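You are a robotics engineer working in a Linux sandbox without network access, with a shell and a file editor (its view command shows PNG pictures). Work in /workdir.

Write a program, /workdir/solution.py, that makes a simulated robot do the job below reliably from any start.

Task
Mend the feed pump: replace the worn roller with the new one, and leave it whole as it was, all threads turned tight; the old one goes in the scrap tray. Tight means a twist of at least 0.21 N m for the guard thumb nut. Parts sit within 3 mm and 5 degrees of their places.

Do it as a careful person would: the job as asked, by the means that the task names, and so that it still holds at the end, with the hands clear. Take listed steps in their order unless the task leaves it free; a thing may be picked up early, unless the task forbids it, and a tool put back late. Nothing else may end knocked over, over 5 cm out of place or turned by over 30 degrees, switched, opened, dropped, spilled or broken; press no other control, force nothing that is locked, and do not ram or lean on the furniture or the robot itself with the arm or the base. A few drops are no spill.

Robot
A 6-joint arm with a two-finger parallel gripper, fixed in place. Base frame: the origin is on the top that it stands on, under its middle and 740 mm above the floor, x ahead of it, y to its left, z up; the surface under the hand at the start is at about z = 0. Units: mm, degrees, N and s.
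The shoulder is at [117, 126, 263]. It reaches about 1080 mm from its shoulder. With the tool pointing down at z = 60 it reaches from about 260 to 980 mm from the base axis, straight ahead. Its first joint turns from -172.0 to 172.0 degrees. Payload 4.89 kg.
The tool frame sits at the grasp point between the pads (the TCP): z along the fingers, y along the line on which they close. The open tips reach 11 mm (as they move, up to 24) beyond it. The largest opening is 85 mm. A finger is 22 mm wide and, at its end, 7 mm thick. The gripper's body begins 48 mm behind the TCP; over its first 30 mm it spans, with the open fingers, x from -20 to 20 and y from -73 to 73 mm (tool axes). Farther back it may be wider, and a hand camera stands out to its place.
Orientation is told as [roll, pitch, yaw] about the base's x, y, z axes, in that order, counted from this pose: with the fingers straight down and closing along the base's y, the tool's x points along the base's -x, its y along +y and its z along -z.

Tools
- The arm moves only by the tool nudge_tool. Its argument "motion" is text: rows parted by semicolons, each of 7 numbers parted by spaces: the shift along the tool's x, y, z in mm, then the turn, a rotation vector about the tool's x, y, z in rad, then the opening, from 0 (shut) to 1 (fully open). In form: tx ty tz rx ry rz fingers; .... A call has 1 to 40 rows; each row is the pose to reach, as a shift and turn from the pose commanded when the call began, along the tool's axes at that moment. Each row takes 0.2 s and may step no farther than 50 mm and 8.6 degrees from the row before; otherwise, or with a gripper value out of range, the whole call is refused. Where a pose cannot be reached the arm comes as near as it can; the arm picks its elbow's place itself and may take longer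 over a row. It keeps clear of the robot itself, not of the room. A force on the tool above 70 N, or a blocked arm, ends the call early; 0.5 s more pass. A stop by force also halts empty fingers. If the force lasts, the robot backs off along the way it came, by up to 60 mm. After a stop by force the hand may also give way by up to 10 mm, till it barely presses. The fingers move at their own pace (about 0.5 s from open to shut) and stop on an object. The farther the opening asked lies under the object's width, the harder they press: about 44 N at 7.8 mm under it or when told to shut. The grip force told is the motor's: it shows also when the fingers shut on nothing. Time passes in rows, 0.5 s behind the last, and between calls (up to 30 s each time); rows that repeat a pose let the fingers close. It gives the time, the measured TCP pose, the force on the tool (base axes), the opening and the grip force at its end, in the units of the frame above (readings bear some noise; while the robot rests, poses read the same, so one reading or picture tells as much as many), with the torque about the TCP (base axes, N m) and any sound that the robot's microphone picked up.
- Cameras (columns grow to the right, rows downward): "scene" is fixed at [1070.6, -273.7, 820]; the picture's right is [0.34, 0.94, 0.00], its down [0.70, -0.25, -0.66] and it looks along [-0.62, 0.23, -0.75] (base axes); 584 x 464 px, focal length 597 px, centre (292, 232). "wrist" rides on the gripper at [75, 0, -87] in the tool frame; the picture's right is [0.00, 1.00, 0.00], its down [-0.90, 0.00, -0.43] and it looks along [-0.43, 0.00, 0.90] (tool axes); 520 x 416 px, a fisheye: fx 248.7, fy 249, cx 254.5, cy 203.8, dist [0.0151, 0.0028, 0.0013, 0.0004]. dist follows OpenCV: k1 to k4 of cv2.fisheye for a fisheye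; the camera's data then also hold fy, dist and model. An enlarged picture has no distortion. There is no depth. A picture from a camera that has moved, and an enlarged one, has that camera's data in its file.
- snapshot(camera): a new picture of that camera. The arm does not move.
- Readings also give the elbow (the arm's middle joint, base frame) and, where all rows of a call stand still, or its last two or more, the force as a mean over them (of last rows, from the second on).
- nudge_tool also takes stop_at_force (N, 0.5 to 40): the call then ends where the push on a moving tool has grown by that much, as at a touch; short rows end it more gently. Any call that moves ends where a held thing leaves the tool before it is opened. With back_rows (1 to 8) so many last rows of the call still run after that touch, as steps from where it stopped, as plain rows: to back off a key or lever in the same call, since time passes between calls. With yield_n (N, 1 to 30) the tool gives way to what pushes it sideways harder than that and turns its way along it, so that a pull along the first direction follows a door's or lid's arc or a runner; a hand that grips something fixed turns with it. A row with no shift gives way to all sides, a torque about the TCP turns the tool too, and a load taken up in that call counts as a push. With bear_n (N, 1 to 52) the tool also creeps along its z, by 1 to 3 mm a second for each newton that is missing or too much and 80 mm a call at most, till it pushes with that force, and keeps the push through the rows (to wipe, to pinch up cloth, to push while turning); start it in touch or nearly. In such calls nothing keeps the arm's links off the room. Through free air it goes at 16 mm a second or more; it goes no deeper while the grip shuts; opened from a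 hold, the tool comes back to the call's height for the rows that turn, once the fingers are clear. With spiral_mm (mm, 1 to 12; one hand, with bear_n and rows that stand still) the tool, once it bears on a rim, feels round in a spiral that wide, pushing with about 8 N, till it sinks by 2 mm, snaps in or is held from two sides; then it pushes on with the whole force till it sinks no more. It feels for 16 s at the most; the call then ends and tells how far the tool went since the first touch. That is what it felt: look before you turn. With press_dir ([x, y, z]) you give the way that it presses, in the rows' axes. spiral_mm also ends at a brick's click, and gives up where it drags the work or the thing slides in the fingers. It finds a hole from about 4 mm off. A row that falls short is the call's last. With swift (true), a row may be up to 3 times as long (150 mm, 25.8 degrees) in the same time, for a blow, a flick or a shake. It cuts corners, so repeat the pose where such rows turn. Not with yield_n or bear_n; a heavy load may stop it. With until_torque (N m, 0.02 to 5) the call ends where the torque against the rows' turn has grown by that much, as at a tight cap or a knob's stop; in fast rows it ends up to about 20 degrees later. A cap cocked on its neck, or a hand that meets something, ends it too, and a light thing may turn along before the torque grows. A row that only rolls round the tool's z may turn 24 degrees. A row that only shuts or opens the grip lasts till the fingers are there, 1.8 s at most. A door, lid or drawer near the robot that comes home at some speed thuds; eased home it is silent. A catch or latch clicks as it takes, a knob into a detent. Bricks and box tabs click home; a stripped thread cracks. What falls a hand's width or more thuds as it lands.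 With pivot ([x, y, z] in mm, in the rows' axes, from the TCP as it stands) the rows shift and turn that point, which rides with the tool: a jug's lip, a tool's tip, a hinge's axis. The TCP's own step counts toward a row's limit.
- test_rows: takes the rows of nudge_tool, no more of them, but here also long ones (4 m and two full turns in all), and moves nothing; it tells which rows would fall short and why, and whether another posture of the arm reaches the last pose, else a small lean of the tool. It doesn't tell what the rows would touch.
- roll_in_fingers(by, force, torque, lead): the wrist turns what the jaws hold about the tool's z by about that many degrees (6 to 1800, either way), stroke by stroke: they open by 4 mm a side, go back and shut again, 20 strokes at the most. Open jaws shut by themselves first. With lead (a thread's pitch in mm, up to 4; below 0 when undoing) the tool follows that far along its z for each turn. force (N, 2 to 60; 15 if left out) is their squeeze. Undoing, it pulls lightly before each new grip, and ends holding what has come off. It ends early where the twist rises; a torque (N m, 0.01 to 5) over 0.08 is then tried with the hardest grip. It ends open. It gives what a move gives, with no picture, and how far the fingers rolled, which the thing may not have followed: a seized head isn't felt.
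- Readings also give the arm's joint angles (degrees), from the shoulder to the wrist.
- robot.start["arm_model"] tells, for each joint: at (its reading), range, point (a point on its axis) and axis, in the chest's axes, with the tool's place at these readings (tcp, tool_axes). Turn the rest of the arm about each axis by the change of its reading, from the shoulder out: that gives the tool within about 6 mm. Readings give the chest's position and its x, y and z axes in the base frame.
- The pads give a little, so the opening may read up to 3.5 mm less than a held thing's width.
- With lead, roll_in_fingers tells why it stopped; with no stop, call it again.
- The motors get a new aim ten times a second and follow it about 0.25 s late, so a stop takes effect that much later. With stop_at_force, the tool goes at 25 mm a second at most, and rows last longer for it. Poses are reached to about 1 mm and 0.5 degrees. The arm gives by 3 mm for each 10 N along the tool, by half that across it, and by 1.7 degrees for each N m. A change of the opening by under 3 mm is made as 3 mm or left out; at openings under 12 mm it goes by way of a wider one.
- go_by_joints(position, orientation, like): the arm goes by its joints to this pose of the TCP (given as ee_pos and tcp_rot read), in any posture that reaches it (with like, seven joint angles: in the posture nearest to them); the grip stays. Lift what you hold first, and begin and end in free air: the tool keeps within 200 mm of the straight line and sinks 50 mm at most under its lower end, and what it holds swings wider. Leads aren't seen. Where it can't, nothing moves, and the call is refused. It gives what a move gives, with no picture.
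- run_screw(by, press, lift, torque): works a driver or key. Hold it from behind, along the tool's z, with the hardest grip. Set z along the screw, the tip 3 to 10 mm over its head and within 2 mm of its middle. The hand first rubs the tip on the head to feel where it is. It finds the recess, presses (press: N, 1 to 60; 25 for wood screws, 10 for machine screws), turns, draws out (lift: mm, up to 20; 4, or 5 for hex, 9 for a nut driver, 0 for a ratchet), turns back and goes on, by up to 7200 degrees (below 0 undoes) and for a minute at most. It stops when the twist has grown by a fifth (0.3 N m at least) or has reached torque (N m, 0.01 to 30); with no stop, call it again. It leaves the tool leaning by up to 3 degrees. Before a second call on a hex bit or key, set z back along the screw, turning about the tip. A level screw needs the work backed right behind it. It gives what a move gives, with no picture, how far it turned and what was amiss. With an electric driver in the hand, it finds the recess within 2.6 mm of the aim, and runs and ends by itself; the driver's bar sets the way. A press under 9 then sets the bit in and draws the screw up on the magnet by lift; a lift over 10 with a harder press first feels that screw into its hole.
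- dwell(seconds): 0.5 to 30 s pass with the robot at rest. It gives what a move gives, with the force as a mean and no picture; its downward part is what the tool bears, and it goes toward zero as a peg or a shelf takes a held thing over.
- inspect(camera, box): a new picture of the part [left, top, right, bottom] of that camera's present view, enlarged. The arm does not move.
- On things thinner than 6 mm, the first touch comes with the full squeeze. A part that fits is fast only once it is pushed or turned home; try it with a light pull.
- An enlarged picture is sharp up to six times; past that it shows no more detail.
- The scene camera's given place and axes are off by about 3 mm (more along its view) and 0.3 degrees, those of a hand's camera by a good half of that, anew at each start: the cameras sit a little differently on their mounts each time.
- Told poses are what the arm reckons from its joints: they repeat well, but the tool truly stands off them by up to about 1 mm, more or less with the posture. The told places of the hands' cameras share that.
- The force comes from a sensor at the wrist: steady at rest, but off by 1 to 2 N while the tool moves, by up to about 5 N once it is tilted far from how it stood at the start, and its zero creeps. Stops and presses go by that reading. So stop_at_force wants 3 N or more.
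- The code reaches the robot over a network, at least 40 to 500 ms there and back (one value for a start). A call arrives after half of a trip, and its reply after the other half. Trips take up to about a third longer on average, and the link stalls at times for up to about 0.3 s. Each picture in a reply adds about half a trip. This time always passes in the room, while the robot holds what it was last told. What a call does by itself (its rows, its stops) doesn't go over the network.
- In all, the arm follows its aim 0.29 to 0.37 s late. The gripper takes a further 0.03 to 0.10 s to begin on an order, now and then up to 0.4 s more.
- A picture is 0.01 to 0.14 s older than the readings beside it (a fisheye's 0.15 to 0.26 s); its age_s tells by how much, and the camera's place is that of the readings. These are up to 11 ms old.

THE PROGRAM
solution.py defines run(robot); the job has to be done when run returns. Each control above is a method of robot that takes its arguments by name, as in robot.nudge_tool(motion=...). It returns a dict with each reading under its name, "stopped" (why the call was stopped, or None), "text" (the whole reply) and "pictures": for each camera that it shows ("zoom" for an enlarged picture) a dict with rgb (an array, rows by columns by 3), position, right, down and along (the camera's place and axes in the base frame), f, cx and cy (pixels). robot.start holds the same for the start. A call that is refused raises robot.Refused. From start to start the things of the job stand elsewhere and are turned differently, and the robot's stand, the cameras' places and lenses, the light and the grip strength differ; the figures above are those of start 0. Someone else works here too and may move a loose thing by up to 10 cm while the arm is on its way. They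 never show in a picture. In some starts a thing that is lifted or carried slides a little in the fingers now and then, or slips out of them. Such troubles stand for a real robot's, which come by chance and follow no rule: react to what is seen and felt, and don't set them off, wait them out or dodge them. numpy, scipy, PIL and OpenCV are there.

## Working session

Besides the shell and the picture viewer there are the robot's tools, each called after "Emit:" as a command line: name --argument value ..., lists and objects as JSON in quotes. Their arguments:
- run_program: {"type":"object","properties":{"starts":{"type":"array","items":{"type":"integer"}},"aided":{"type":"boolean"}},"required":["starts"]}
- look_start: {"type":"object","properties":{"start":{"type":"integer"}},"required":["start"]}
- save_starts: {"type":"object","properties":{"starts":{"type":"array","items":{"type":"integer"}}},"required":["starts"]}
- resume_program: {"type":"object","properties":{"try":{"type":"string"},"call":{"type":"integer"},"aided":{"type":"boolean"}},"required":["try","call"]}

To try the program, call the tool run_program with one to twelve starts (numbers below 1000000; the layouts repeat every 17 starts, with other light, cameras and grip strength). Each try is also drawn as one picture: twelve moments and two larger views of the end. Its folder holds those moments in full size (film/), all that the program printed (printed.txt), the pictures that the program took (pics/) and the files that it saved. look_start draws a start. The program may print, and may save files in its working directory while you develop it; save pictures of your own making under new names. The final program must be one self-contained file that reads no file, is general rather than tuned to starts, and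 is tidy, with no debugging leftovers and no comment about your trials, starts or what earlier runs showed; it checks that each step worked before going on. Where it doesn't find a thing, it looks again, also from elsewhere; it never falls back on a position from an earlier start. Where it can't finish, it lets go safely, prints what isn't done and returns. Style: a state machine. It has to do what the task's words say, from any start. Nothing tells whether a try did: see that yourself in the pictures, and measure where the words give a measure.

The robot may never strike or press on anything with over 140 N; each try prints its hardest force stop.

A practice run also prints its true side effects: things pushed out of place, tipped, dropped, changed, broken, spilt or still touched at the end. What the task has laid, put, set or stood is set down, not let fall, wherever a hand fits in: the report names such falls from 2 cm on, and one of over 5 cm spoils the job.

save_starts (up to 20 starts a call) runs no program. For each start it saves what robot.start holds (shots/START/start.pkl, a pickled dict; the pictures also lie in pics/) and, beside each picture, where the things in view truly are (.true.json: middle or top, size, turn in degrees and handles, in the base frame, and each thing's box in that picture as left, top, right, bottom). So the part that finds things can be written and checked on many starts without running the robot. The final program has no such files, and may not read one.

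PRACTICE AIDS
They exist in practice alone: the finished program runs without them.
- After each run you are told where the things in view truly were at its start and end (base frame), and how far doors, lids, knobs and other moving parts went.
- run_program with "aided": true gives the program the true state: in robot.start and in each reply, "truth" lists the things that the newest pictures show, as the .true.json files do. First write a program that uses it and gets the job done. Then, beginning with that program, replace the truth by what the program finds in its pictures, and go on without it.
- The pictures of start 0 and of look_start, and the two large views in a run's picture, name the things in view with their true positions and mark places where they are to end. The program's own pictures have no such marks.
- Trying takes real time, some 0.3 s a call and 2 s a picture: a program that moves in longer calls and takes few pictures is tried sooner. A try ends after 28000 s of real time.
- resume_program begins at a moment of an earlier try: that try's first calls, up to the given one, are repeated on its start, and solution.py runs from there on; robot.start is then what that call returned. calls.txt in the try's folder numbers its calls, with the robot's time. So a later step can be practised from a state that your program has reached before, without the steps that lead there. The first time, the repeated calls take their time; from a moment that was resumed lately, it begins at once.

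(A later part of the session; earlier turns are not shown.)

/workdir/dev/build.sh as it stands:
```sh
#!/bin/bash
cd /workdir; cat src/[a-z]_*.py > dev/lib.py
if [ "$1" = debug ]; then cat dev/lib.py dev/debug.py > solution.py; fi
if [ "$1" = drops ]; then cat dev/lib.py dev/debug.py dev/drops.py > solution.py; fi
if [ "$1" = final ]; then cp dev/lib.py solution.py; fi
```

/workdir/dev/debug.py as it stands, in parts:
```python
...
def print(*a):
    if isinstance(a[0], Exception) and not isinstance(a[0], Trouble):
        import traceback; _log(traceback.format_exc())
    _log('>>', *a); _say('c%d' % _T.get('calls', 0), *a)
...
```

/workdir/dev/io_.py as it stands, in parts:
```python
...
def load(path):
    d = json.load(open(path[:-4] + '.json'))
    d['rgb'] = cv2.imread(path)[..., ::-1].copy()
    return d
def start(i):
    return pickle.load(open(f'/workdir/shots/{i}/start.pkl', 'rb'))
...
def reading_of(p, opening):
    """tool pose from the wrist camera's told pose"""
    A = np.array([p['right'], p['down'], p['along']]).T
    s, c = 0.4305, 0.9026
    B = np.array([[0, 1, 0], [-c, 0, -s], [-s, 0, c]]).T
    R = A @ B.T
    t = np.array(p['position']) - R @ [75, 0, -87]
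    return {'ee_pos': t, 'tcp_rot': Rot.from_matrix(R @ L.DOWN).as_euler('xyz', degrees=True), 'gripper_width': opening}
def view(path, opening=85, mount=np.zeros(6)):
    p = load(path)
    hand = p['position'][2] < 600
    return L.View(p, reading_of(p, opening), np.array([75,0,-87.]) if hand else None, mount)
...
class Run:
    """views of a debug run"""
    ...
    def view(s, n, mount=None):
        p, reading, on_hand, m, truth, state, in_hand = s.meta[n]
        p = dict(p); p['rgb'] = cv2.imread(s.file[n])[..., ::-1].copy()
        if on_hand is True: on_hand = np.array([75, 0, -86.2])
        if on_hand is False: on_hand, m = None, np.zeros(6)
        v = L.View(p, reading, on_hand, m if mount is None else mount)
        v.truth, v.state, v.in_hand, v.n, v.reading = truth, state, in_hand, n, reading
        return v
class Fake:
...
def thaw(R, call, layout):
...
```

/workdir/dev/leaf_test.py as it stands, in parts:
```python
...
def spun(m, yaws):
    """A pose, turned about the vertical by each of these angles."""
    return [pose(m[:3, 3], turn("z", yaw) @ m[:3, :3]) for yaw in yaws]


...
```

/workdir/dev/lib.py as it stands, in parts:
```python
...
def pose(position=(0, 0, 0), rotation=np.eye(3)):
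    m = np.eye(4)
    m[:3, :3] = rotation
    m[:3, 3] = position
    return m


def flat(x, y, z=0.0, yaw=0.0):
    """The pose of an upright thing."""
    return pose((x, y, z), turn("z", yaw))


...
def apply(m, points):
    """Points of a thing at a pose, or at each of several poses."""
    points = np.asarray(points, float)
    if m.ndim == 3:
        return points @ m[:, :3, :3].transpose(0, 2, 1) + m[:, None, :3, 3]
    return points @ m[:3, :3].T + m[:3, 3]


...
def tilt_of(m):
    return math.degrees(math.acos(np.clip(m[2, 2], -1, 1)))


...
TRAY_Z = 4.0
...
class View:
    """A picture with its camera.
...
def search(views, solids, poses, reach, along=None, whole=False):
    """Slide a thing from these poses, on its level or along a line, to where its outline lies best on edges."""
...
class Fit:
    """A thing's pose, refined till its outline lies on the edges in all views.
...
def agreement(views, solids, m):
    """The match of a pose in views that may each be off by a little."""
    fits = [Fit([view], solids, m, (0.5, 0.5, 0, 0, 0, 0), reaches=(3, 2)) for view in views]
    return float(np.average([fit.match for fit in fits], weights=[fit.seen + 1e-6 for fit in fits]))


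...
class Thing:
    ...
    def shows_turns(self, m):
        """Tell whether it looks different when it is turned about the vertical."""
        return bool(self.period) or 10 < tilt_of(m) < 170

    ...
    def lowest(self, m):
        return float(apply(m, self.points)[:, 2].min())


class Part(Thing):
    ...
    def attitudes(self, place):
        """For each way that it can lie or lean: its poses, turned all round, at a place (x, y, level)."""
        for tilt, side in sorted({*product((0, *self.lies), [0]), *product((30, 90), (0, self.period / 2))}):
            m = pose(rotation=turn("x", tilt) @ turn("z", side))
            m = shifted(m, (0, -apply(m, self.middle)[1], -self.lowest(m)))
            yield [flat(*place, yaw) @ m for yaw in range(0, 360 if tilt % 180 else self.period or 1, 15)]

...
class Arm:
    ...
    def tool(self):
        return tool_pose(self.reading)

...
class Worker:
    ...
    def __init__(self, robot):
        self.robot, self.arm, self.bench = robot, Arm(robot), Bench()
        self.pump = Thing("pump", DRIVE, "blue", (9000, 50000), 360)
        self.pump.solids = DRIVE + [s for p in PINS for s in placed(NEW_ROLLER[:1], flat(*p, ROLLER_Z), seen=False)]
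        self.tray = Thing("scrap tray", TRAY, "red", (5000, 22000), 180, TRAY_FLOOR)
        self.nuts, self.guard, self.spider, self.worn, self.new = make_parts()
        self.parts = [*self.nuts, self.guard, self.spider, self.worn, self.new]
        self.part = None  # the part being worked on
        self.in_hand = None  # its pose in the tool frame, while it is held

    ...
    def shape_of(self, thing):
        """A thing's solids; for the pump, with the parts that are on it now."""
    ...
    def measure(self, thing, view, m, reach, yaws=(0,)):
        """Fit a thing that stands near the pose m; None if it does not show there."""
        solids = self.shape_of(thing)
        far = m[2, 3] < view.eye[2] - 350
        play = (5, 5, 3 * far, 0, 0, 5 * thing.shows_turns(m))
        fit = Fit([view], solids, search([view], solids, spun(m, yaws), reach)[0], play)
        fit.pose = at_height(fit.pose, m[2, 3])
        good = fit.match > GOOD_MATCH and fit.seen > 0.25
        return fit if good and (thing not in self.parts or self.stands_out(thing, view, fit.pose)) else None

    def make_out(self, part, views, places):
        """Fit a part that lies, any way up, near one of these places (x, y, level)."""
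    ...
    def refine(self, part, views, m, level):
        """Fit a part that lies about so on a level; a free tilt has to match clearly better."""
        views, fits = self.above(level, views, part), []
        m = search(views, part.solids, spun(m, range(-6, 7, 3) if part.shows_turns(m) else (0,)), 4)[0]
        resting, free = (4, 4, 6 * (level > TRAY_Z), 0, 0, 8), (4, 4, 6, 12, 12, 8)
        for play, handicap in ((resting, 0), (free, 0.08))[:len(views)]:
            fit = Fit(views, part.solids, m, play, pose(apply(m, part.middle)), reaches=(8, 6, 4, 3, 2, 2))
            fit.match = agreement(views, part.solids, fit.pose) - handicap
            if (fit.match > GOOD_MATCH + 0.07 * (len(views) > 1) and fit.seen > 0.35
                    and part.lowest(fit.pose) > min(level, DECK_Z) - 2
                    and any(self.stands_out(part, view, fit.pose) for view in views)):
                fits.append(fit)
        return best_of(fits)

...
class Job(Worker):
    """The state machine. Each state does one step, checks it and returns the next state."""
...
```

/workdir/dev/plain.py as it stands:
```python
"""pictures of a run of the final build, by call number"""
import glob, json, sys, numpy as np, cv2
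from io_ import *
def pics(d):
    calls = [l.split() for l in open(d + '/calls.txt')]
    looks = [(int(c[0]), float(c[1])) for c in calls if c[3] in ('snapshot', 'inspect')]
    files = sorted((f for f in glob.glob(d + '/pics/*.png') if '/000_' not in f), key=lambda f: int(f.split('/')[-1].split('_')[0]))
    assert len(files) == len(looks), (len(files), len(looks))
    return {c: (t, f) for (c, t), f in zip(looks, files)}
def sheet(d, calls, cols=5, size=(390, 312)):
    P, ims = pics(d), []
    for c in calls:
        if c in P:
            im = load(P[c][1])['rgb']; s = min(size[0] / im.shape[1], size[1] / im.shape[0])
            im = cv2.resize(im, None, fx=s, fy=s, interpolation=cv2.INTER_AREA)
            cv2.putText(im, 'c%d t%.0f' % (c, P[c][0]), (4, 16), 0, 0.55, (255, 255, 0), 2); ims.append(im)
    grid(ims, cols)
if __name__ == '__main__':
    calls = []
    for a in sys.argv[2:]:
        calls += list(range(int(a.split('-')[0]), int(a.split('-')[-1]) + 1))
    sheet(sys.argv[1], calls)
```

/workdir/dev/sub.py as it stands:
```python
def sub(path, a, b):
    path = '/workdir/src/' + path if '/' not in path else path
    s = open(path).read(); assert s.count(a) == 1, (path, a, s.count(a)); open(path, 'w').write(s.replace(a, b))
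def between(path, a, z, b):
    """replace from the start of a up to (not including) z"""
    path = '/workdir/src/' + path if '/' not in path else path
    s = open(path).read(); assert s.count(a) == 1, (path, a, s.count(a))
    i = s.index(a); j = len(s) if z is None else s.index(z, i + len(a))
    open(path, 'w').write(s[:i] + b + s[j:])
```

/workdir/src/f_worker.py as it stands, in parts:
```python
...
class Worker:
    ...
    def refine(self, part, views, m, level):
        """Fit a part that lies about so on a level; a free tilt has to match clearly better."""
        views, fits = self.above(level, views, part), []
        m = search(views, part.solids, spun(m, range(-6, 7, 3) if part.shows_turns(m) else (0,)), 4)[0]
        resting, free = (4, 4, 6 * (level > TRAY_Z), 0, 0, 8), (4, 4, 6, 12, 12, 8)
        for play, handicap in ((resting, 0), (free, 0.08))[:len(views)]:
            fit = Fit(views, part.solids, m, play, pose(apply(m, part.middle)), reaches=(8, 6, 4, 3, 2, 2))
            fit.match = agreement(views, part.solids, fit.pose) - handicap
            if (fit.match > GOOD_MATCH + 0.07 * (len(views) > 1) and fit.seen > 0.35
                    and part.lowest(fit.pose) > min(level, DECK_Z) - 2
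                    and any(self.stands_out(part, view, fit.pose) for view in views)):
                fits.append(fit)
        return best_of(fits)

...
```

View /tmp/m.png

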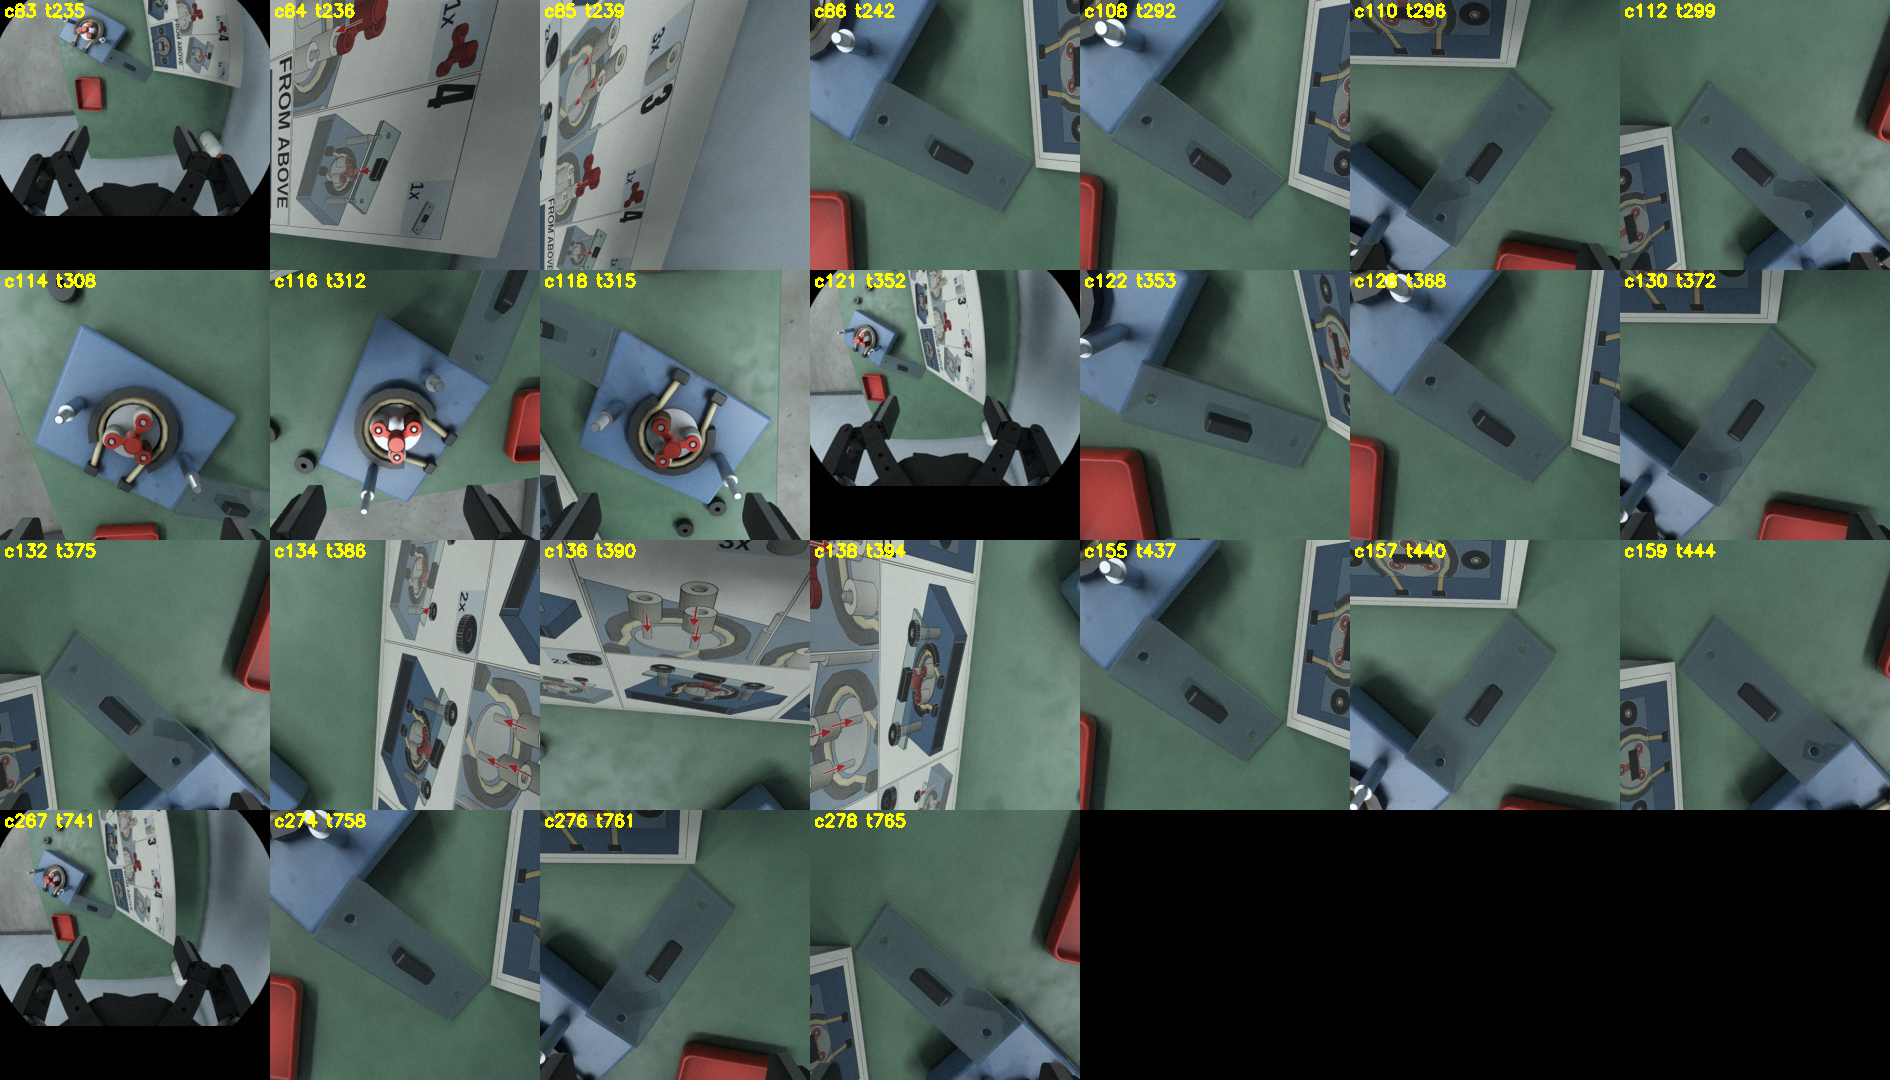

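```bash
cd /workdir; cat dev/combs.py; cat dev/drp.py | head -40; ls runs/*/dbg.pkl | tr '\n' ' '; nproc
```

```text
import sys,time,re; sys.path.insert(0,'/workdir/dev')
from io_ import *
np.set_printoptions(suppress=True, precision=1, linewidth=200)
from multiprocessing import Pool
def episodes(d):
    R=Run(d); out=[]
    ns=sorted(n for n in R.file if R.meta[n][5] and R.meta[n][5][0]=='find_again' and R.meta[n][1]['ee_pos'][2]<260)
    last=None
    for k in range(0,len(ns),3):
        tri=ns[k:k+3]; c=max(c for c in R.dbg['saves'] if c<tri[0])
        name=R.meta[tri[0]][5][1]; xy=np.array(R.meta[tri[0]][1]['ee_pos'][:2])
        if np.linalg.norm(xy-R.dbg['saves'][c][1]['things']['pump']['pose'][:2,3])<5 and (name!=last or tri[0]-lastn>40):
            out.append((d,c,tri,name))
        last,lastn=name,tri[0]
    return out
def one(e):
    d,c,tri,name=e; R=Run(d); job=thaw(R,c,int(d.split('start')[1])%17); part=[p for p in job.parts if p.name==name][0]
    part.fitted=False
    vs=[R.view(n) for n in tri]; job.from_three_sides=lambda *a: vs
    got=[]; b=L.best_of
    def spy(f):
        f=list(f); got.extend(x for x in f if x); return b(f)
    L.best_of=spy; L.GOOD_MATCH=0.3
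    t=time.process_time(); job.comb(part,job.pump); L.best_of=b
    key=name.replace(' 1','').replace(' 2','').replace('new ','')
    tr=[(t_['centre'],t_['tilt']) for t_ in vs[0].truth if t_['name'].endswith(key) and 'centre' in t_]
    got.sort(key=lambda f:-f.match); s=''; shown=[]
    for f in got:
        p=L.apply(f.pose,part.middle)
        if all(np.linalg.norm(p-q)>4 or abs(L.tilt_of(f.pose)-t2)>20 for q,t2 in shown) and len(shown)<3:
            shown.append((p,L.tilt_of(f.pose))); s+=' | %.2f s%.2f %s t%.0f'%(f.match,f.seen,p,L.tilt_of(f.pose))
    return '%s c%d %s %.0fs truth %s\n      %s'%(d[-11:],c,name,time.process_time()-t,tr,s)
if __name__=='__main__':
    es=[e for d in sys.argv[1:] for e in episodes(d)]
    with Pool(2) as P:
        for r in P.imap(one,es): print(r,flush=True)
import sys,re
for d in sys.argv[1:]:
    print('==',d); L=open(d+'/log.txt').read().split('\n'); last=None
    for i,l in enumerate(L):
        if l.startswith('DROP'):
            p=re.search(r'c(\d+) .*? p(\[.*?\])',L[i+1]); print(l,'c'+p[1],p[2]); key=l.split("'")[1].replace(' 1','').replace(' 2','').replace('new ','')[-6:]
            for m in L[i:i+400]:
                if m.strip().startswith('truth') and key in m:
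                    print('     truth',re.findall(key+r'(\[.*?\]/-?\d+/\d+)',m)); break
                if m.startswith(('FOUND','LOST')): break
        elif l.startswith(('FOUND','LOST','>>','Traceback')) and 'left the fingers' not in l and 'tight' not in l:
            if l not in (last or ()): print('   ',l)
            last=[l]+(last or [])[:2]
runs/009_start0/dbg.pkl runs/009_start1/dbg.pkl runs/009_start3/dbg.pkl runs/009_start5/dbg.pkl runs/012_start0/dbg.pkl runs/012_start1/dbg.pkl runs/012_start3/dbg.pkl runs/012_start5/dbg.pkl runs/013_start0/dbg.pkl runs/013_start1/dbg.pkl runs/013_start3/dbg.pkl runs/013_start5/dbg.pkl runs/014_start10/dbg.pkl runs/014_start11/dbg.pkl runs/014_start2/dbg.pkl runs/014_start4/dbg.pkl runs/014_start6/dbg.pkl runs/014_start7/dbg.pkl runs/014_start8/dbg.pkl runs/014_start9/dbg.pkl runs/015_start20/dbg.pkl runs/015_start26/dbg.pkl runs/015_start27/dbg.pkl runs/015_start29/dbg.pkl runs/015_start30/dbg.pkl runs/015_start31/dbg.pkl runs/015_start32/dbg.pkl runs/015_start33/dbg.pkl runs/016_start34/dbg.pkl runs/016_start35/dbg.pkl runs/016_start36/dbg.pkl runs/016_start37/dbg.pkl runs/017_start34/dbg.pkl runs/017_start37/dbg.pkl runs/017_start38/dbg.pkl runs/017_start39/dbg.pkl runs/022_start117/dbg.pkl runs/022_start33/dbg.pkl runs/022_start4/dbg.pkl runs/022_start50021/dbg.pkl runs/023_start32/dbg.pkl runs/023_start7/dbg.pkl runs/023_start8/dbg.pkl runs/026_start2041/dbg.pkl runs/026_start2042/dbg.pkl runs/026_start2044/dbg.pkl runs/026_start2047/dbg.pkl runs/027_start2042/dbg.pkl runs/027_start2050/dbg.pkl runs/027_start2053/dbg.pkl runs/027_start2055/dbg.pkl runs/032_start3061/dbg.pkl runs/032_start3067/dbg.pkl 2
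```

```bash
cd /workdir; cp dev/lib.py dev/lib_old.py; cd dev; cat > /tmp/e.py <<'EOF'
from sub import *
sub('d_things.py', "*product((30, 90), (0, self.period / 2))", "*product((15, 30, 90), (0, self.period / 2))")
sub('f_worker.py', '''        far = m[2, 3] < view.eye[2] - 350
        play = (5, 5, 3 * far, 0, 0, 5 * thing.shows_turns(m))
''', '''        far_or_aslant = m[2, 3] < view.eye[2] - 350 or tilt_of(view.tool) < 175
        play = (5, 5, 3 * far_or_aslant, 0, 0, 5 * thing.shows_turns(m))
''')
sub('f_worker.py', "resting, free = (4, 4, 6 * (level > TRAY_Z), 0, 0, 8), (4, 4, 6, 12, 12, 8)", "resting, free = (4, 4, 6 if level > TRAY_Z else 0.3, 0, 0, 8), (4, 4, 6, 12, 12, 8)")
EOF
PYTHONPATH=.:$PYTHONPATH python3 /tmp/e.py; cd ..; dev/build.sh
cat > dev/tri.py <<'EOF'
"""make_out, old against new, on three-sided views of fallen parts"""
import sys,time,re; sys.path.insert(0,'/workdir/dev')
from plain import *
import io_, lib, lib_old
np.set_printoptions(suppress=True, precision=1, linewidth=200)
from multiprocessing import Pool
def episodes(d):
    R=Run(d); out=[]
    ns=sorted(n for n in R.file if R.meta[n][5] and R.meta[n][5][0]=='find_again' and R.meta[n][1]['ee_pos'][2]<260 and R.meta[n][4])
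    for k in range(0,len(ns)-2,3):
        tri=ns[k:k+3]; c=max(c for c in R.dbg['saves'] if c<tri[0])
        name=R.meta[tri[0]][5][1]; xy=np.array(R.meta[tri[0]][1]['ee_pos'][:2]); th=R.dbg['saves'][c][1]['things']
        if tri[2]-tri[0]<=6 and all(np.linalg.norm(xy-th[t]['pose'][:2,3])>5 for t in ('pump','scrap tray')): out.append((d,c,tri,name))
    return out
def one(e):
    d,c,tri,name=e; R=Run(d); s=''
    for M in (lib_old,lib):
        io_.L=M
        job=thaw(R,c,int(d.split('start')[1])%17); part=[p for p in job.parts if p.name==name][0]; part.fitted=False
        vs=[R.view(n) for n in tri]; x,y=vs[0].tool[:2,3]
        t=time.process_time(); f=job.make_out(part,vs,[(x,y,0)])
        key=name.replace(' 1','').replace(' 2','').replace('new ','')
        tr=min([(np.linalg.norm(np.subtract(t_['centre'][:2],(x,y))),t_['centre'],t_['tilt']) for v in vs for t_ in v.truth if t_['name'].endswith(key) and 'centre' in t_],default=(999,[0,0,0],0))
        s+=' | '+('none' if not f else '%.2f err %.0f t%.0f low %.1f'%(f.match,np.linalg.norm(M.apply(f.pose,(0,0,part.height/2))-tr[1]),M.tilt_of(f.pose),part.lowest(f.pose)))+' %.0fs'%(time.process_time()-t)
    return '%s %d %-11s off %3.0f z%3.0f t%3.0f%s'%(d[-13:],tri[0],name,tr[0],tr[1][2],tr[2],s)
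if __name__=='__main__':
    es=[e for d in sys.argv[1:] for e in episodes(d)]; print(len(es),flush=True)
    with Pool(2) as P:
        for r in P.imap(one,es): print(r,flush=True)
EOF
cat > /tmp/n2.py <<'EOF'
from plain import *
import lib, lib_old, time
np.set_printoptions(suppress=True, precision=1)
for d,lay,pump,name,cal,tris,looks in (('039_start3085',8,(608,-243,0,-3),'thumb nut 2',(14,16,18),((264,266,268),(287,289,291),(299,301,303),(317,319,321),(341,343,345),(365,367,369),(377,379,381),(413,415,417)),((307,309),(325,327),(349,351),(481,483))),
      ('039_start3079',2,(570,-153,0,50),'guard',None,((108,110,112),(128,130,132),(134,136,138),(155,157,159),(178,180,182),(192,194,196),(254,256,258),(274,276,278)),())):
    P=pics('../runs/'+d)
    if cal is None: cal=[c for c in sorted(P) if reading_of(load(P[c][1]),0)['ee_pos'][2]<260][:3]
    for M in (lib_old,lib):
        job=M.Job(Fake(start(lay)))
        def V(c,op,mount=np.zeros(6)):
            p=load(P[c][1]); return M.View(p,reading_of(p,op),np.array([75,0,-87.]),mount)
        vs=[V(c,85) for c in cal]; solids=job.shape_of(job.pump)
        f=M.Fit(vs,solids,M.search(vs[:1],solids,[M.flat(*pump)],8)[0],mount=np.zeros(6),reaches=(10,8,6,4,3,2,2)); mount=f.mount; job.pump.pose=f.pose
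        print(M.__name__,d,f.pose[:3,3],mount[:3])
        part=[p for p in job.parts if p.name==name][0]; part.fitted=False
        if name=='guard':
            for n in job.nuts: n.fitted=False
        for tri in tris:
            vs=[V(c,85,mount) for c in tri]; t=time.time(); fit=job.make_out(part,vs,[(*vs[0].tool[:2,3],0)])
            print('  ',tri,fit and '%.2f %s t%.0f low %.1f'%(fit.match,fit.pose[:3,3],M.tilt_of(fit.pose),part.lowest(fit.pose)),'%.0fs'%(time.time()-t),flush=True)
            if fit: m=fit.pose
        for a,b in looks:
            f1=job.measure(part,V(a,43,mount),m,14,(-8,-4,0,4,8)); f2=job.measure(part,V(b,43,mount),f1.pose,4,(-8,-4,0,4,8))
            print('  ',a,b,[f and '%.2f %s'%(f.match,f.pose[:3,3]) for f in (f1,f2)])
EOF
cd dev; PYTHONPATH=.:$PYTHONPATH python3 /tmp/n2.py
```

```text
lib_old 039_start3085 [ 605.5 -243.6    0. ] [-1.6  2.8 -2.6]
   (264, 266, 268) 0.68 [ 582.9 -138.4   15. ] t90 low 0.0 2s
   (287, 289, 291) None 2s
   (299, 301, 303) 0.72 [ 475.2 -136.3   15. ] t90 low 0.0 2s
   (317, 319, 321) 0.64 [ 475.1 -136.2   13.5] t90 low -1.5 2s
   (341, 343, 345) 0.72 [ 475.1 -135.6   15. ] t90 low 0.0 2s
   (365, 367, 369) None 2s
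   (377, 379, 381) 0.73 [ 475.2 -135.9   15. ] t90 low 0.0 2s
   (413, 415, 417) None 2s
   307 309 ['0.81 [ 475.1 -136.1   15. ]', None]
   325 327 ['0.82 [ 475. -136.   15.]', None]
   349 351 ['0.80 [ 475. -136.   15.]', None]
   481 483 ['0.82 [ 475.  -135.7   15. ]', '0.56 [ 470.5 -135.6   15. ]']
lib 039_start3085 [ 605.5 -243.6    0. ] [-1.6  2.8 -2.6]
   (264, 266, 268) 0.68 [ 582.9 -138.4   15. ] t90 low -0.0 3s
   (287, 289, 291) None 3s
   (299, 301, 303) 0.72 [ 475.  -135.8   13.3] t90 low -1.7 3s
   (317, 319, 321) 0.70 [ 475.  -136.2   13.9] t90 low -1.1 3s
   (341, 343, 345) 0.72 [ 475.1 -135.6   14.7] t90 low -0.3 3s
   (365, 367, 369) None 3s
   (377, 379, 381) 0.72 [ 475.1 -136.2   14.2] t90 low -0.8 3s
   (413, 415, 417) None 3s
   307 309 ['0.79 [ 475.3 -136.1   14.2]', '0.79 [ 474.7 -135.5   14.2]']
   325 327 ['0.81 [ 475.2 -136.1   14.2]', '0.80 [ 474.6 -135.7   14.2]']
   349 351 ['0.79 [ 475.2 -136.1   14.2]', '0.81 [ 474.5 -135.6   14.2]']
   481 483 ['0.80 [ 475.2 -135.8   14.2]', '0.80 [ 474.7 -135.5   14.2]']
lib_old 039_start3079 [ 568.9 -153.7    0. ] [ 0.7 -0.4 -1.6]
   (108, 110, 112) None 5s
   (128, 130, 132) None 5s
   (134, 136, 138) None 5s
   (155, 157, 159) None 5s
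   (178, 180, 182) None 5s
   (192, 194, 196) None 5s
   (254, 256, 258) None 5s
   (274, 276, 278) 0.86 [700.8 -44.3  28.8] t21 low -0.3 5s
lib 039_start3079 [ 568.9 -153.7    0. ] [ 0.7 -0.4 -1.6]
   (108, 110, 112) None 7s
   (128, 130, 132) 0.86 [700.8 -44.4  29.1] t21 low -0.2 7s
   (134, 136, 138) None 7s
   (155, 157, 159) 0.80 [700.7 -44.4  29.2] t21 low -0.2 7s
   (178, 180, 182) None 6s
   (192, 194, 196) None 7s
   (254, 256, 258) 0.79 [700.8 -44.6  29.4] t21 low 0.1 7s
   (274, 276, 278) 0.86 [700.8 -44.3  28.8] t21 low -0.3 7s
```

```bash
cd /workdir/dev; cat > /tmp/n3.py <<'EOF'
from plain import *
import lib as M, time
np.set_printoptions(suppress=True, precision=1)
ims=[]
for d,lay,pump,name,cal,tris,good in (('039_start3085',8,(608,-243,0,-3),'thumb nut 2',(14,16,18),((287,289,291),(365,367,369)),(299,301,303)),
      ('039_start3079',2,(570,-153,0,50),'guard',None,((108,110,112),(178,180,182),(192,194,196)),(274,276,278))):
    P=pics('../runs/'+d)
    if cal is None: cal=[c for c in sorted(P) if reading_of(load(P[c][1]),0)['ee_pos'][2]<260][:3]
    job=M.Job(Fake(start(lay)))
    def V(c,op,mount=np.zeros(6)):
        p=load(P[c][1]); return M.View(p,reading_of(p,op),np.array([75,0,-87.]),mount)
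    vs=[V(c,85) for c in cal]; solids=job.shape_of(job.pump)
    f=M.Fit(vs,solids,M.search(vs[:1],solids,[M.flat(*pump)],8)[0],mount=np.zeros(6),reaches=(10,8,6,4,3,2,2)); mount=f.mount; job.pump.pose=f.pose
    part=[p for p in job.parts if p.name==name][0]; part.fitted=False
    if name=='guard':
        for n in job.nuts: n.fitted=False
    vs=[V(c,85,mount) for c in good]; G=job.make_out(part,vs,[(*vs[0].tool[:2,3],0)]).pose
    ref=job.refine
    def spy(part,views,m,level):
        ag=M.agreement; got=[]
        def a2(v,s,p):
            r=ag(v,s,p); got.append('%.2f %s t%.0f low %.1f'%(r,(M.apply(p,part.middle)-M.apply(G,part.middle)),M.tilt_of(p),part.lowest(p))); return r
        M.agreement=a2; r=ref(part,views,m,level); M.agreement=ag
        print('    from',M.apply(m,part.middle)-M.apply(G,part.middle),'t%.0f'%M.tilt_of(m),'axis err %.0f'%np.degrees(np.arccos(np.clip(m[:3,2]@G[:3,2],-1,1))),got)
        return r
    job.refine=spy
    for tri in tris:
        vs=[V(c,85,mount) for c in tri]; print(tri, vs[0].tool[:2,3]-M.apply(G,part.middle)[:2],'true agreement %.2f'%M.agreement(vs,part.solids,G))
        job.make_out(part,vs,[(*vs[0].tool[:2,3],0)])
EOF
PYTHONPATH=.:$PYTHONPATH python3 /tmp/n3.py
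```

```text
(287, 289, 291) [3.5 2.5] true agreement 0.73
    from [-1.5 -0.   1.7] t90 axis err 29 ['0.25 [-0.7 -2.9  1.5] t90 low -0.2', '0.25 [-0.7 -2.9  1.1] t91 low -0.6']
    from [-4.  -0.  -0.7] t15 axis err 103 ['0.24 [-2.5  0.2 -0.6] t15 low 0.1', '0.23 [-2.5  0.2  0.5] t13 low 1.5']
    from [-4.  -0.   0.3] t30 axis err 105 ['0.22 [-3.2 -0.5  0.5] t30 low 0.1', '0.21 [-3.1 -0.5  0.8] t28 low 0.5']
    from [ 3.5 -0.  -7.8] t180 axis err 90 ['0.15 [ 3.3  4.  -7.9] t180 low -0.1', '0.16 [ 3.9  3.9 -8.2] t176 low -1.5']
    from [-4.  -0.  -2.7] t0 axis err 90 ['0.23 [-2.3 -0.5 -2.5] t0 low 0.2', '0.24 [-1.8 -0.5 -1.9] t4 low 0.1']
(365, 367, 369) [3.5 1.6] true agreement 0.72
    from [-1.5 -0.9  1.7] t90 axis err 29 ['0.24 [-0.7 -3.   1.5] t90 low -0.2', '0.24 [-0.8 -3.   0.8] t90 low -0.9']
    from [-4.  -0.9 -0.7] t15 axis err 100 ['0.25 [-2.5 -0.1 -0.8] t15 low -0.0', '0.25 [-2.6 -0.2 -0.7] t12 low 0.4']
    from [-4.  -0.9  0.3] t30 axis err 98 ['0.25 [-2.4  0.1  0.3] t30 low -0.1', '0.25 [-2.7 -0.3 -0.9] t28 low -1.1']
    from [ 3.5 -0.9 -7.8] t180 axis err 90 ['0.16 [ 2.2  2.7 -7.7] t180 low 0.0', '0.18 [ 2.6  2.8 -6.7] t177 low 0.2']
    from [-4.  -0.9 -2.7] t0 axis err 90 ['0.23 [-2.2 -0.6 -2.6] t0 low 0.1', '0.24 [-2.5 -0.5 -1.6] t4 low 0.5']
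(108, 110, 112) [-1.3  1.6] true agreement 0.89
    from [ 1.2 -0.9 -7.1] t15 axis err 6 ['0.61 [ 2.  -0.4 -7. ] t15 low 0.1', '0.66 [ 0.8 -0.6 -2. ] t16 low 3.5']
    from [ 1.2  1.6 11.1] t30 axis err 51 ['0.29 [ 0.1  1.7 11. ] t30 low -0.0', '0.30 [-0.3  2.1  9.6] t29 low -1.2']
    from [  1.2  -8.4 -27.7] t0 axis err 21 ['0.36 [  3.8  -9.1 -27.7] t0 low 0.0', '0.41 [  2.8  -7.2 -24.4] t5 low -3.7']
    from [ -3.8   1.6 -15.4] t30 axis err 38 ['0.33 [ -2.9   0.2 -15.5] t30 low -0.0', '0.33 [ -3.3   1.  -13.9] t32 low -0.9']
    from [  3.7  -3.4 -15.2] t90 axis err 92 ['0.26 [  2.1  -4.  -15.3] t90 low -0.0', '0.37 [  3.   -2.3 -10.7] t88 low -3.6']
    from [  1.2 -10.9 -20.8] t15 axis err 24 ['0.43 [ -0.3 -10.5 -20.8] t15 low 0.0', '0.49 [ -0.4  -8.3 -16.3] t10 low -1.2']
    from [ 8.7 11.6 37.8] t90 axis err 82 ['0.18 [ 9.4 13.2 37.8] t90 low 0.0', '0.19 [ 9.5 13.  37.8] t90 low 0.0']
(178, 180, 182) [-45.  -18.8] true agreement 0.97
    from [-10.  -11.3 -15.4] t30 axis err 38 ['0.32 [ -7.1  -8.7 -15.5] t30 low -0.0', '0.43 [ -5.5  -5.9 -12.6] t26 low -5.8']
    from [-10.  -16.3  11.1] t30 axis err 10 ['0.42 [-10.6 -13.3  11. ] t30 low -0.1', '0.64 [ -9.9 -15.3   6.6] t21 low 6.1']
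    from [-10.   -6.3 -15.2] t90 axis err 88 ['0.28 [ -6.3  -3.6 -15.3] t90 low -0.1', '0.30 [ -6.2  -3.8 -16.4] t91 low -8.6']
    from [-10.  -26.3  -7.1] t15 axis err 6 ['0.35 [ -7.3 -20.1  -7.1] t15 low 0.0', '0.39 [-10.  -19.7   0.4] t19 low 2.3']
    from [-47.5  16.2 -20.8] t15 axis err 24 ['0.25 [-46.8  19.5 -20.8] t15 low -0.0', '0.25 [-48.4  18.6 -20.4] t13 low -0.7']
    from [-10.   -3.8  37.8] t90 axis err 92 ['0.26 [-9.  -3.8 37.8] t90 low 0.1', '0.27 [-8.3 -3.7 37.8] t90 low -0.0']
    from [-52.5  13.7 -27.7] t0 axis err 21 ['0.26 [-53.   15.5 -27.7] t0 low 0.0', '0.28 [-55.3  15.3 -25.9] t9 low -6.7']
(192, 194, 196) [  89.6 -105.6] true agreement 0.96
    from [  72.1 -125.6   37.8] t90 axis err 107 ['0.36 [  72.5 -121.2   37.7] t90 low -0.1', '0.42 [  71.8 -122.1   36.8] t89 low -1.5']
    from [  64.6 -128.1  -15.2] t90 axis err 107 ['0.39 [  65.  -124.1  -15.3] t90 low -0.1', '0.33 [  65.7 -122.2   -9.6] t92 low 4.4']
    from [  87.1 -140.6   -7.1] t15 axis err 20 ['0.24 [  85.7 -145.4   -7. ] t15 low 0.0', '0.24 [  84.9 -145.    -8.3] t14 low -0.4']
    from [ 104.6 -133.1  -15.4] t30 axis err 18 ['0.20 [ 106.1 -128.6  -15.5] t30 low -0.0', '0.20 [ 106.8 -128.1  -14. ] t33 low 0.1']
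    from [  82.1 -135.6  -20.8] t15 axis err 8 ['0.28 [  78.2 -141.4  -20.8] t15 low -0.0', '0.30 [  77.2 -144.3  -23.3] t3 low 0.7']
    from [ 102.1 -140.6   11.1] t30 axis err 29 ['0.20 [ 100.5 -144.8   11.1] t30 low 0.0', '0.22 [ 100.7 -144.4   10.8] t30 low -2.0']
    from [  82.1 -138.1  -27.7] t0 axis err 21 ['0.17 [  81.6 -143.3  -27.7] t0 low -0.0', '0.18 [  79.3 -140.9  -27.6] t10 low -12.7']
```

```bash
cd /workdir/dev; cat > /tmp/e.py <<'EOF'
from sub import *
sub('f_worker.py', '''        m = search(views, part.solids, spun(m, range(-6, 7, 3) if part.shows_turns(m) else (0,)), 4)[0]
        resting, free = (4, 4, 6 if level > TRAY_Z else 0.3, 0, 0, 8), (4, 4, 6, 12, 12, 8)
        for play, handicap in ((resting, 0), (free, 0.08))[:len(views)]:
            fit = Fit(views, part.solids, m, play, pose(apply(m, part.middle)), reaches=(8, 6, 4, 3, 2, 2))
''', '''        turns = np.linspace(-1, 1, 9) * min(32, 500 / part.radius) if part.shows_turns(m) else (0,)
        m = search(views, part.solids, spun(m, turns), 4)[0]
        resting, free = (4, 4, 6 if level > TRAY_Z else 0.3, 0, 0, 8), (4, 4, 6, 12, 12, 8)
        for play, handicap, wide in ((resting, 0, ()), (free, 0.08, (14, 14, 11)))[:len(views)]:
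            fit = Fit(views, part.solids, m, play, pose(apply(m, part.middle)), reaches=(*wide, 8, 6, 4, 3, 2, 2))
''')
EOF
PYTHONPATH=.:$PYTHONPATH python3 /tmp/e.py; ./build.sh; sed -i 's/for M in (lib_old,lib):/for M in (lib,):/' /tmp/n2.py; PYTHONPATH=.:$PYTHONPATH python3 /tmp/n2.py
```

```text
lib 039_start3085 [ 605.5 -243.6    0. ] [-1.6  2.8 -2.6]
   (264, 266, 268) 0.68 [ 582.9 -138.4   15. ] t90 low -0.0 4s
   (287, 289, 291) 0.73 [ 475.2 -135.8   14.4] t90 low -0.6 4s
   (299, 301, 303) 0.71 [ 475.  -135.8   13.3] t90 low -1.7 4s
   (317, 319, 321) 0.70 [ 475.  -136.2   13.9] t90 low -1.1 4s
   (341, 343, 345) 0.72 [ 475.1 -135.6   14.7] t90 low -0.3 4s
   (365, 367, 369) 0.74 [ 475.2 -136.    14.4] t90 low -0.6 4s
   (377, 379, 381) 0.72 [ 475.1 -136.2   14.2] t90 low -0.8 4s
   (413, 415, 417) 0.70 [ 475.3 -136.1   14.5] t90 low -0.5 4s
   307 309 ['0.80 [ 475.2 -136.1   14.5]', '0.79 [ 474.7 -135.5   14.5]']
   325 327 ['0.82 [ 475.2 -136.1   14.5]', '0.80 [ 474.6 -135.7   14.5]']
   349 351 ['0.80 [ 475.2 -136.    14.5]', '0.81 [ 474.5 -135.6   14.5]']
   481 483 ['0.81 [ 475.2 -135.8   14.5]', '0.80 [ 474.7 -135.5   14.5]']
lib 039_start3079 [ 568.9 -153.7    0. ] [ 0.7 -0.4 -1.6]
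   (108, 110, 112) 0.79 [700.8 -44.4  29.7] t21 low 0.2 9s
   (128, 130, 132) 0.86 [700.8 -44.4  29.1] t21 low -0.2 9s
   (134, 136, 138) None 8s
   (155, 157, 159) 0.80 [700.7 -44.4  29.2] t21 low -0.2 9s
   (178, 180, 182) 0.91 [701.  -44.4  28.6] t20 low -0.5 8s
   (192, 194, 196) None 8s
   (254, 256, 258) 0.81 [701.1 -45.1  27.4] t20 low -0.6 9s
   (274, 276, 278) 0.86 [700.7 -44.3  28.8] t21 low -0.3 9s
```

```bash
cd /workdir; timeout 570 python3 dev/tri.py runs/02[2367]_start* runs/032_start* 2>&1 | tail -80
```

```text
50
026_start2042 316 spider      off  78 z 11 t  0 | none 12s | none 21s
026_start2047 383 thumb nut 2 off   3 z  8 t  0 | 0.71 err 0 t0 low 0.0 2s | 0.72 err 0 t0 low 0.3 4s
027_start2042 60 thumb nut 1 off   1 z  8 t  0 | 0.69 err 0 t0 low 0.0 2s | 0.69 err 0 t0 low -0.2 4s
027_start2042 163 guard       off   1 z 13 t  0 | 0.87 err 1 t0 low 0.0 5s | 0.87 err 2 t0 low -0.6 9s
027_start2042 423 guard       off  17 z 40 t 19 | 0.86 err 1 t19 low -0.2 5s | 0.86 err 1 t19 low -0.2 8s
027_start2042 486 thumb nut 1 off   5 z  8 t  0 | 0.72 err 0 t0 low 0.0 2s | 0.72 err 0 t0 low -0.0 4s
multiprocessing.pool.RemoteTraceback: 
"""
Traceback (most recent call last):
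  File "/workdir/dev/tri.py", line 19, in one
    job=thaw(R,c,int(d.split('start')[1])%17); part=[p for p in job.parts if p.name==name][0]; part.fitted=False
                                                    ~~~~~~~~~~~~~~~~~~~~~~~~~~~~~~~~~~~~~~^^^
IndexError: list index out of range
"""

The above exception was the direct cause of the following exception:

Traceback (most recent call last):
  File "/workdir/dev/tri.py", line 29, in <module>
    for r in P.imap(one,es): print(r,flush=True)
             ~~~~~~^^^^^^^^
IndexError: list index out of range
```

```bash
cd /workdir; sed -i "s/        if tri\[2\]-tri\[0\]<=6 and/        name={'roller':'new roller'}.get(name,name)\n        if name in ('thumb nut 1','thumb nut 2','guard','spider','worn roller','new roller') and tri[2]-tri[0]<=6 and/" dev/tri.py; timeout 575 python3 dev/tri.py runs/027_start* runs/032_start* 2>&1 | tail -80
```

```text
46
027_start2042 60 thumb nut 1 off   1 z  8 t  0 | 0.69 err 0 t0 low 0.0 2s | 0.69 err 0 t0 low -0.2 4s
027_start2042 163 guard       off   1 z 13 t  0 | 0.87 err 1 t0 low 0.0 5s | 0.87 err 2 t0 low -0.6 8s
027_start2042 423 guard       off  17 z 40 t 19 | 0.86 err 1 t19 low -0.2 5s | 0.86 err 1 t19 low -0.2 9s
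027_start2042 486 thumb nut 1 off   5 z  8 t  0 | 0.72 err 0 t0 low 0.0 2s | 0.72 err 0 t0 low -0.0 4s
027_start2050 162 thumb nut 2 off   3 z  8 t  0 | 0.74 err 1 t0 low 0.0 2s | 0.75 err 1 t0 low 0.2 4s
027_start2050 269 spider      off   4 z 11 t  0 | 0.79 err 5 t0 low 0.0 11s | 0.78 err 5 t0 low 0.7 20s
027_start2050 593 thumb nut 1 off   6 z  8 t  0 | 0.71 err 2 t0 low 0.0 2s | 0.71 err 2 t0 low 0.1 4s
027_start2050 653 thumb nut 2 off   2 z  8 t  0 | 0.71 err 0 t0 low 0.0 2s | 0.73 err 1 t0 low 0.6 4s
027_start2053 124 thumb nut 2 off   1 z  8 t  0 | 0.73 err 0 t0 low 0.0 2s | 0.75 err 1 t0 low 0.4 4s
027_start2053 418 spider      off   7 z 11 t  0 | 0.83 err 5 t0 low 0.0 12s | 0.82 err 6 t0 low 0.9 21s
027_start2053 465 guard       off   2 z 13 t  0 | 0.90 err 1 t0 low 0.0 5s | 0.90 err 1 t0 low 0.1 8s
027_start2053 510 thumb nut 1 off   1 z  8 t  0 | 0.76 err 0 t0 low 0.0 2s | 0.78 err 1 t0 low 0.5 4s
027_start2053 579 thumb nut 2 off 126 z  8 t  0 | 0.73 err 126 t180 low 0.0 2s | 0.73 err 126 t180 low -0.0 4s
027_start2053 616 thumb nut 2 off   3 z 14 t 90 | 0.72 err 1 t90 low 0.0 2s | 0.72 err 1 t90 low -0.2 4s
027_start2055 63 thumb nut 1 off   4 z  8 t180 | 0.71 err 1 t180 low -0.0 2s | 0.74 err 1 t180 low 0.6 4s
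027_start2055 99 thumb nut 1 off   3 z 14 t 90 | 0.69 err 1 t90 low 0.0 2s | 0.70 err 1 t90 low -0.3 4s
027_start2055 117 thumb nut 1 off   4 z 14 t 90 | 0.70 err 1 t90 low 0.0 2s | 0.68 err 1 t90 low -0.4 4s
027_start2055 135 thumb nut 1 off   2 z 14 t 90 | 0.72 err 1 t90 low 0.0 2s | 0.73 err 0 t90 low -1.1 4s
027_start2055 153 thumb nut 1 off   3 z 14 t 90 | 0.68 err 1 t90 low 0.0 2s | 0.71 err 1 t90 low -1.1 4s
027_start2055 171 thumb nut 1 off   4 z 14 t 90 | 0.69 err 1 t90 low 0.0 2s | 0.70 err 0 t90 low -0.6 4s
027_start2055 189 thumb nut 1 off   3 z 14 t 90 | 0.68 err 1 t90 low -0.0 2s | 0.69 err 0 t90 low -0.8 4s
027_start2055 207 thumb nut 1 off   4 z 14 t 90 | 0.69 err 1 t90 low 0.0 2s | 0.69 err 1 t90 low -0.3 4s
027_start2055 225 thumb nut 1 off   4 z 14 t 90 | 0.68 err 1 t90 low 0.0 2s | 0.70 err 1 t90 low -1.1 4s
027_start2055 243 thumb nut 1 off   3 z 14 t 90 | none 2s | 0.69 err 1 t90 low -0.9 4s
027_start2055 255 thumb nut 1 off   3 z 14 t 90 | 0.70 err 1 t90 low -0.0 2s | 0.70 err 1 t90 low -0.7 4s
027_start2055 273 thumb nut 1 off   4 z 14 t 90 | 0.70 err 1 t90 low 0.0 2s | 0.71 err 0 t90 low -0.7 4s
027_start2055 291 thumb nut 1 off   4 z 14 t 90 | 0.72 err 1 t90 low 0.0 2s | 0.71 err 1 t90 low -1.2 4s
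027_start2055 309 thumb nut 1 off   4 z 14 t 90 | 0.68 err 1 t90 low 0.0 2s | 0.70 err 0 t90 low -1.1 4s
027_start2055 327 thumb nut 1 off   3 z 14 t 90 | 0.68 err 1 t90 low -0.0 2s | 0.70 err 0 t90 low -0.8 4s
027_start2055 498 worn roller off   2 z  9 t 90 | 0.96 err 1 t90 low 0.0 2s | 0.95 err 1 t90 low 0.1 3s
027_start2055 515 worn roller off   3 z  9 t 90 | 0.94 err 1 t90 low 0.0 2s | 0.94 err 1 t90 low 0.1 3s
027_start2055 713 thumb nut 2 off   1 z 14 t 90 | 0.77 err 1 t90 low 0.0 2s | 0.78 err 1 t90 low -0.4 4s
027_start2055 731 thumb nut 2 off   3 z 14 t 90 | 0.67 err 1 t91 low -1.6 2s | 0.70 err 0 t90 low -1.1 4s
027_start2055 749 thumb nut 2 off   4 z 14 t 90 | 0.69 err 1 t90 low 0.0 2s | 0.69 err 1 t90 low -0.7 4s
027_start2055 767 thumb nut 2 off   2 z 14 t 90 | 0.74 err 1 t90 low 0.0 2s | 0.75 err 1 t90 low -0.3 4s
027_start2055 785 thumb nut 2 off   3 z 14 t 90 | 0.71 err 1 t90 low 0.0 2s | 0.72 err 1 t90 low -0.0 4s
027_start2055 803 thumb nut 2 off   4 z 14 t 90 | 0.68 err 1 t90 low -0.0 2s | 0.70 err 1 t90 low -0.8 4s
027_start2055 821 thumb nut 2 off   3 z 14 t 90 | 0.72 err 1 t90 low 0.0 2s | 0.72 err 1 t90 low -0.9 4s
027_start2055 839 thumb nut 2 off   3 z 14 t 90 | 0.68 err 1 t90 low 0.0 2s | 0.70 err 0 t90 low -0.8 4s
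027_start2055 857 thumb nut 2 off   3 z 14 t 90 | 0.63 err 1 t90 low -0.0 2s | 0.70 err 1 t90 low -1.6 4s
027_start2055 875 thumb nut 2 off   3 z 14 t 90 | 0.71 err 1 t90 low 0.0 2s | 0.71 err 0 t90 low -0.9 4s
027_start2055 893 thumb nut 2 off   3 z 14 t 90 | 0.72 err 1 t90 low 0.0 2s | 0.73 err 0 t90 low -0.6 4s
027_start2055 911 thumb nut 2 off   3 z 14 t 90 | 0.71 err 1 t90 low 0.0 2s | 0.72 err 1 t90 low -0.5 4s
027_start2055 929 thumb nut 2 off   3 z 14 t 90 | 0.71 err 1 t90 low 0.0 2s | 0.70 err 0 t90 low -1.1 4s
027_start2055 947 thumb nut 2 off   3 z 14 t 90 | 0.71 err 1 t90 low 0.0 2s | 0.70 err 1 t90 low -0.9 4s
032_start3067 187 new roller  off 257 z 17 t  0 | none 2s | none 3s
```

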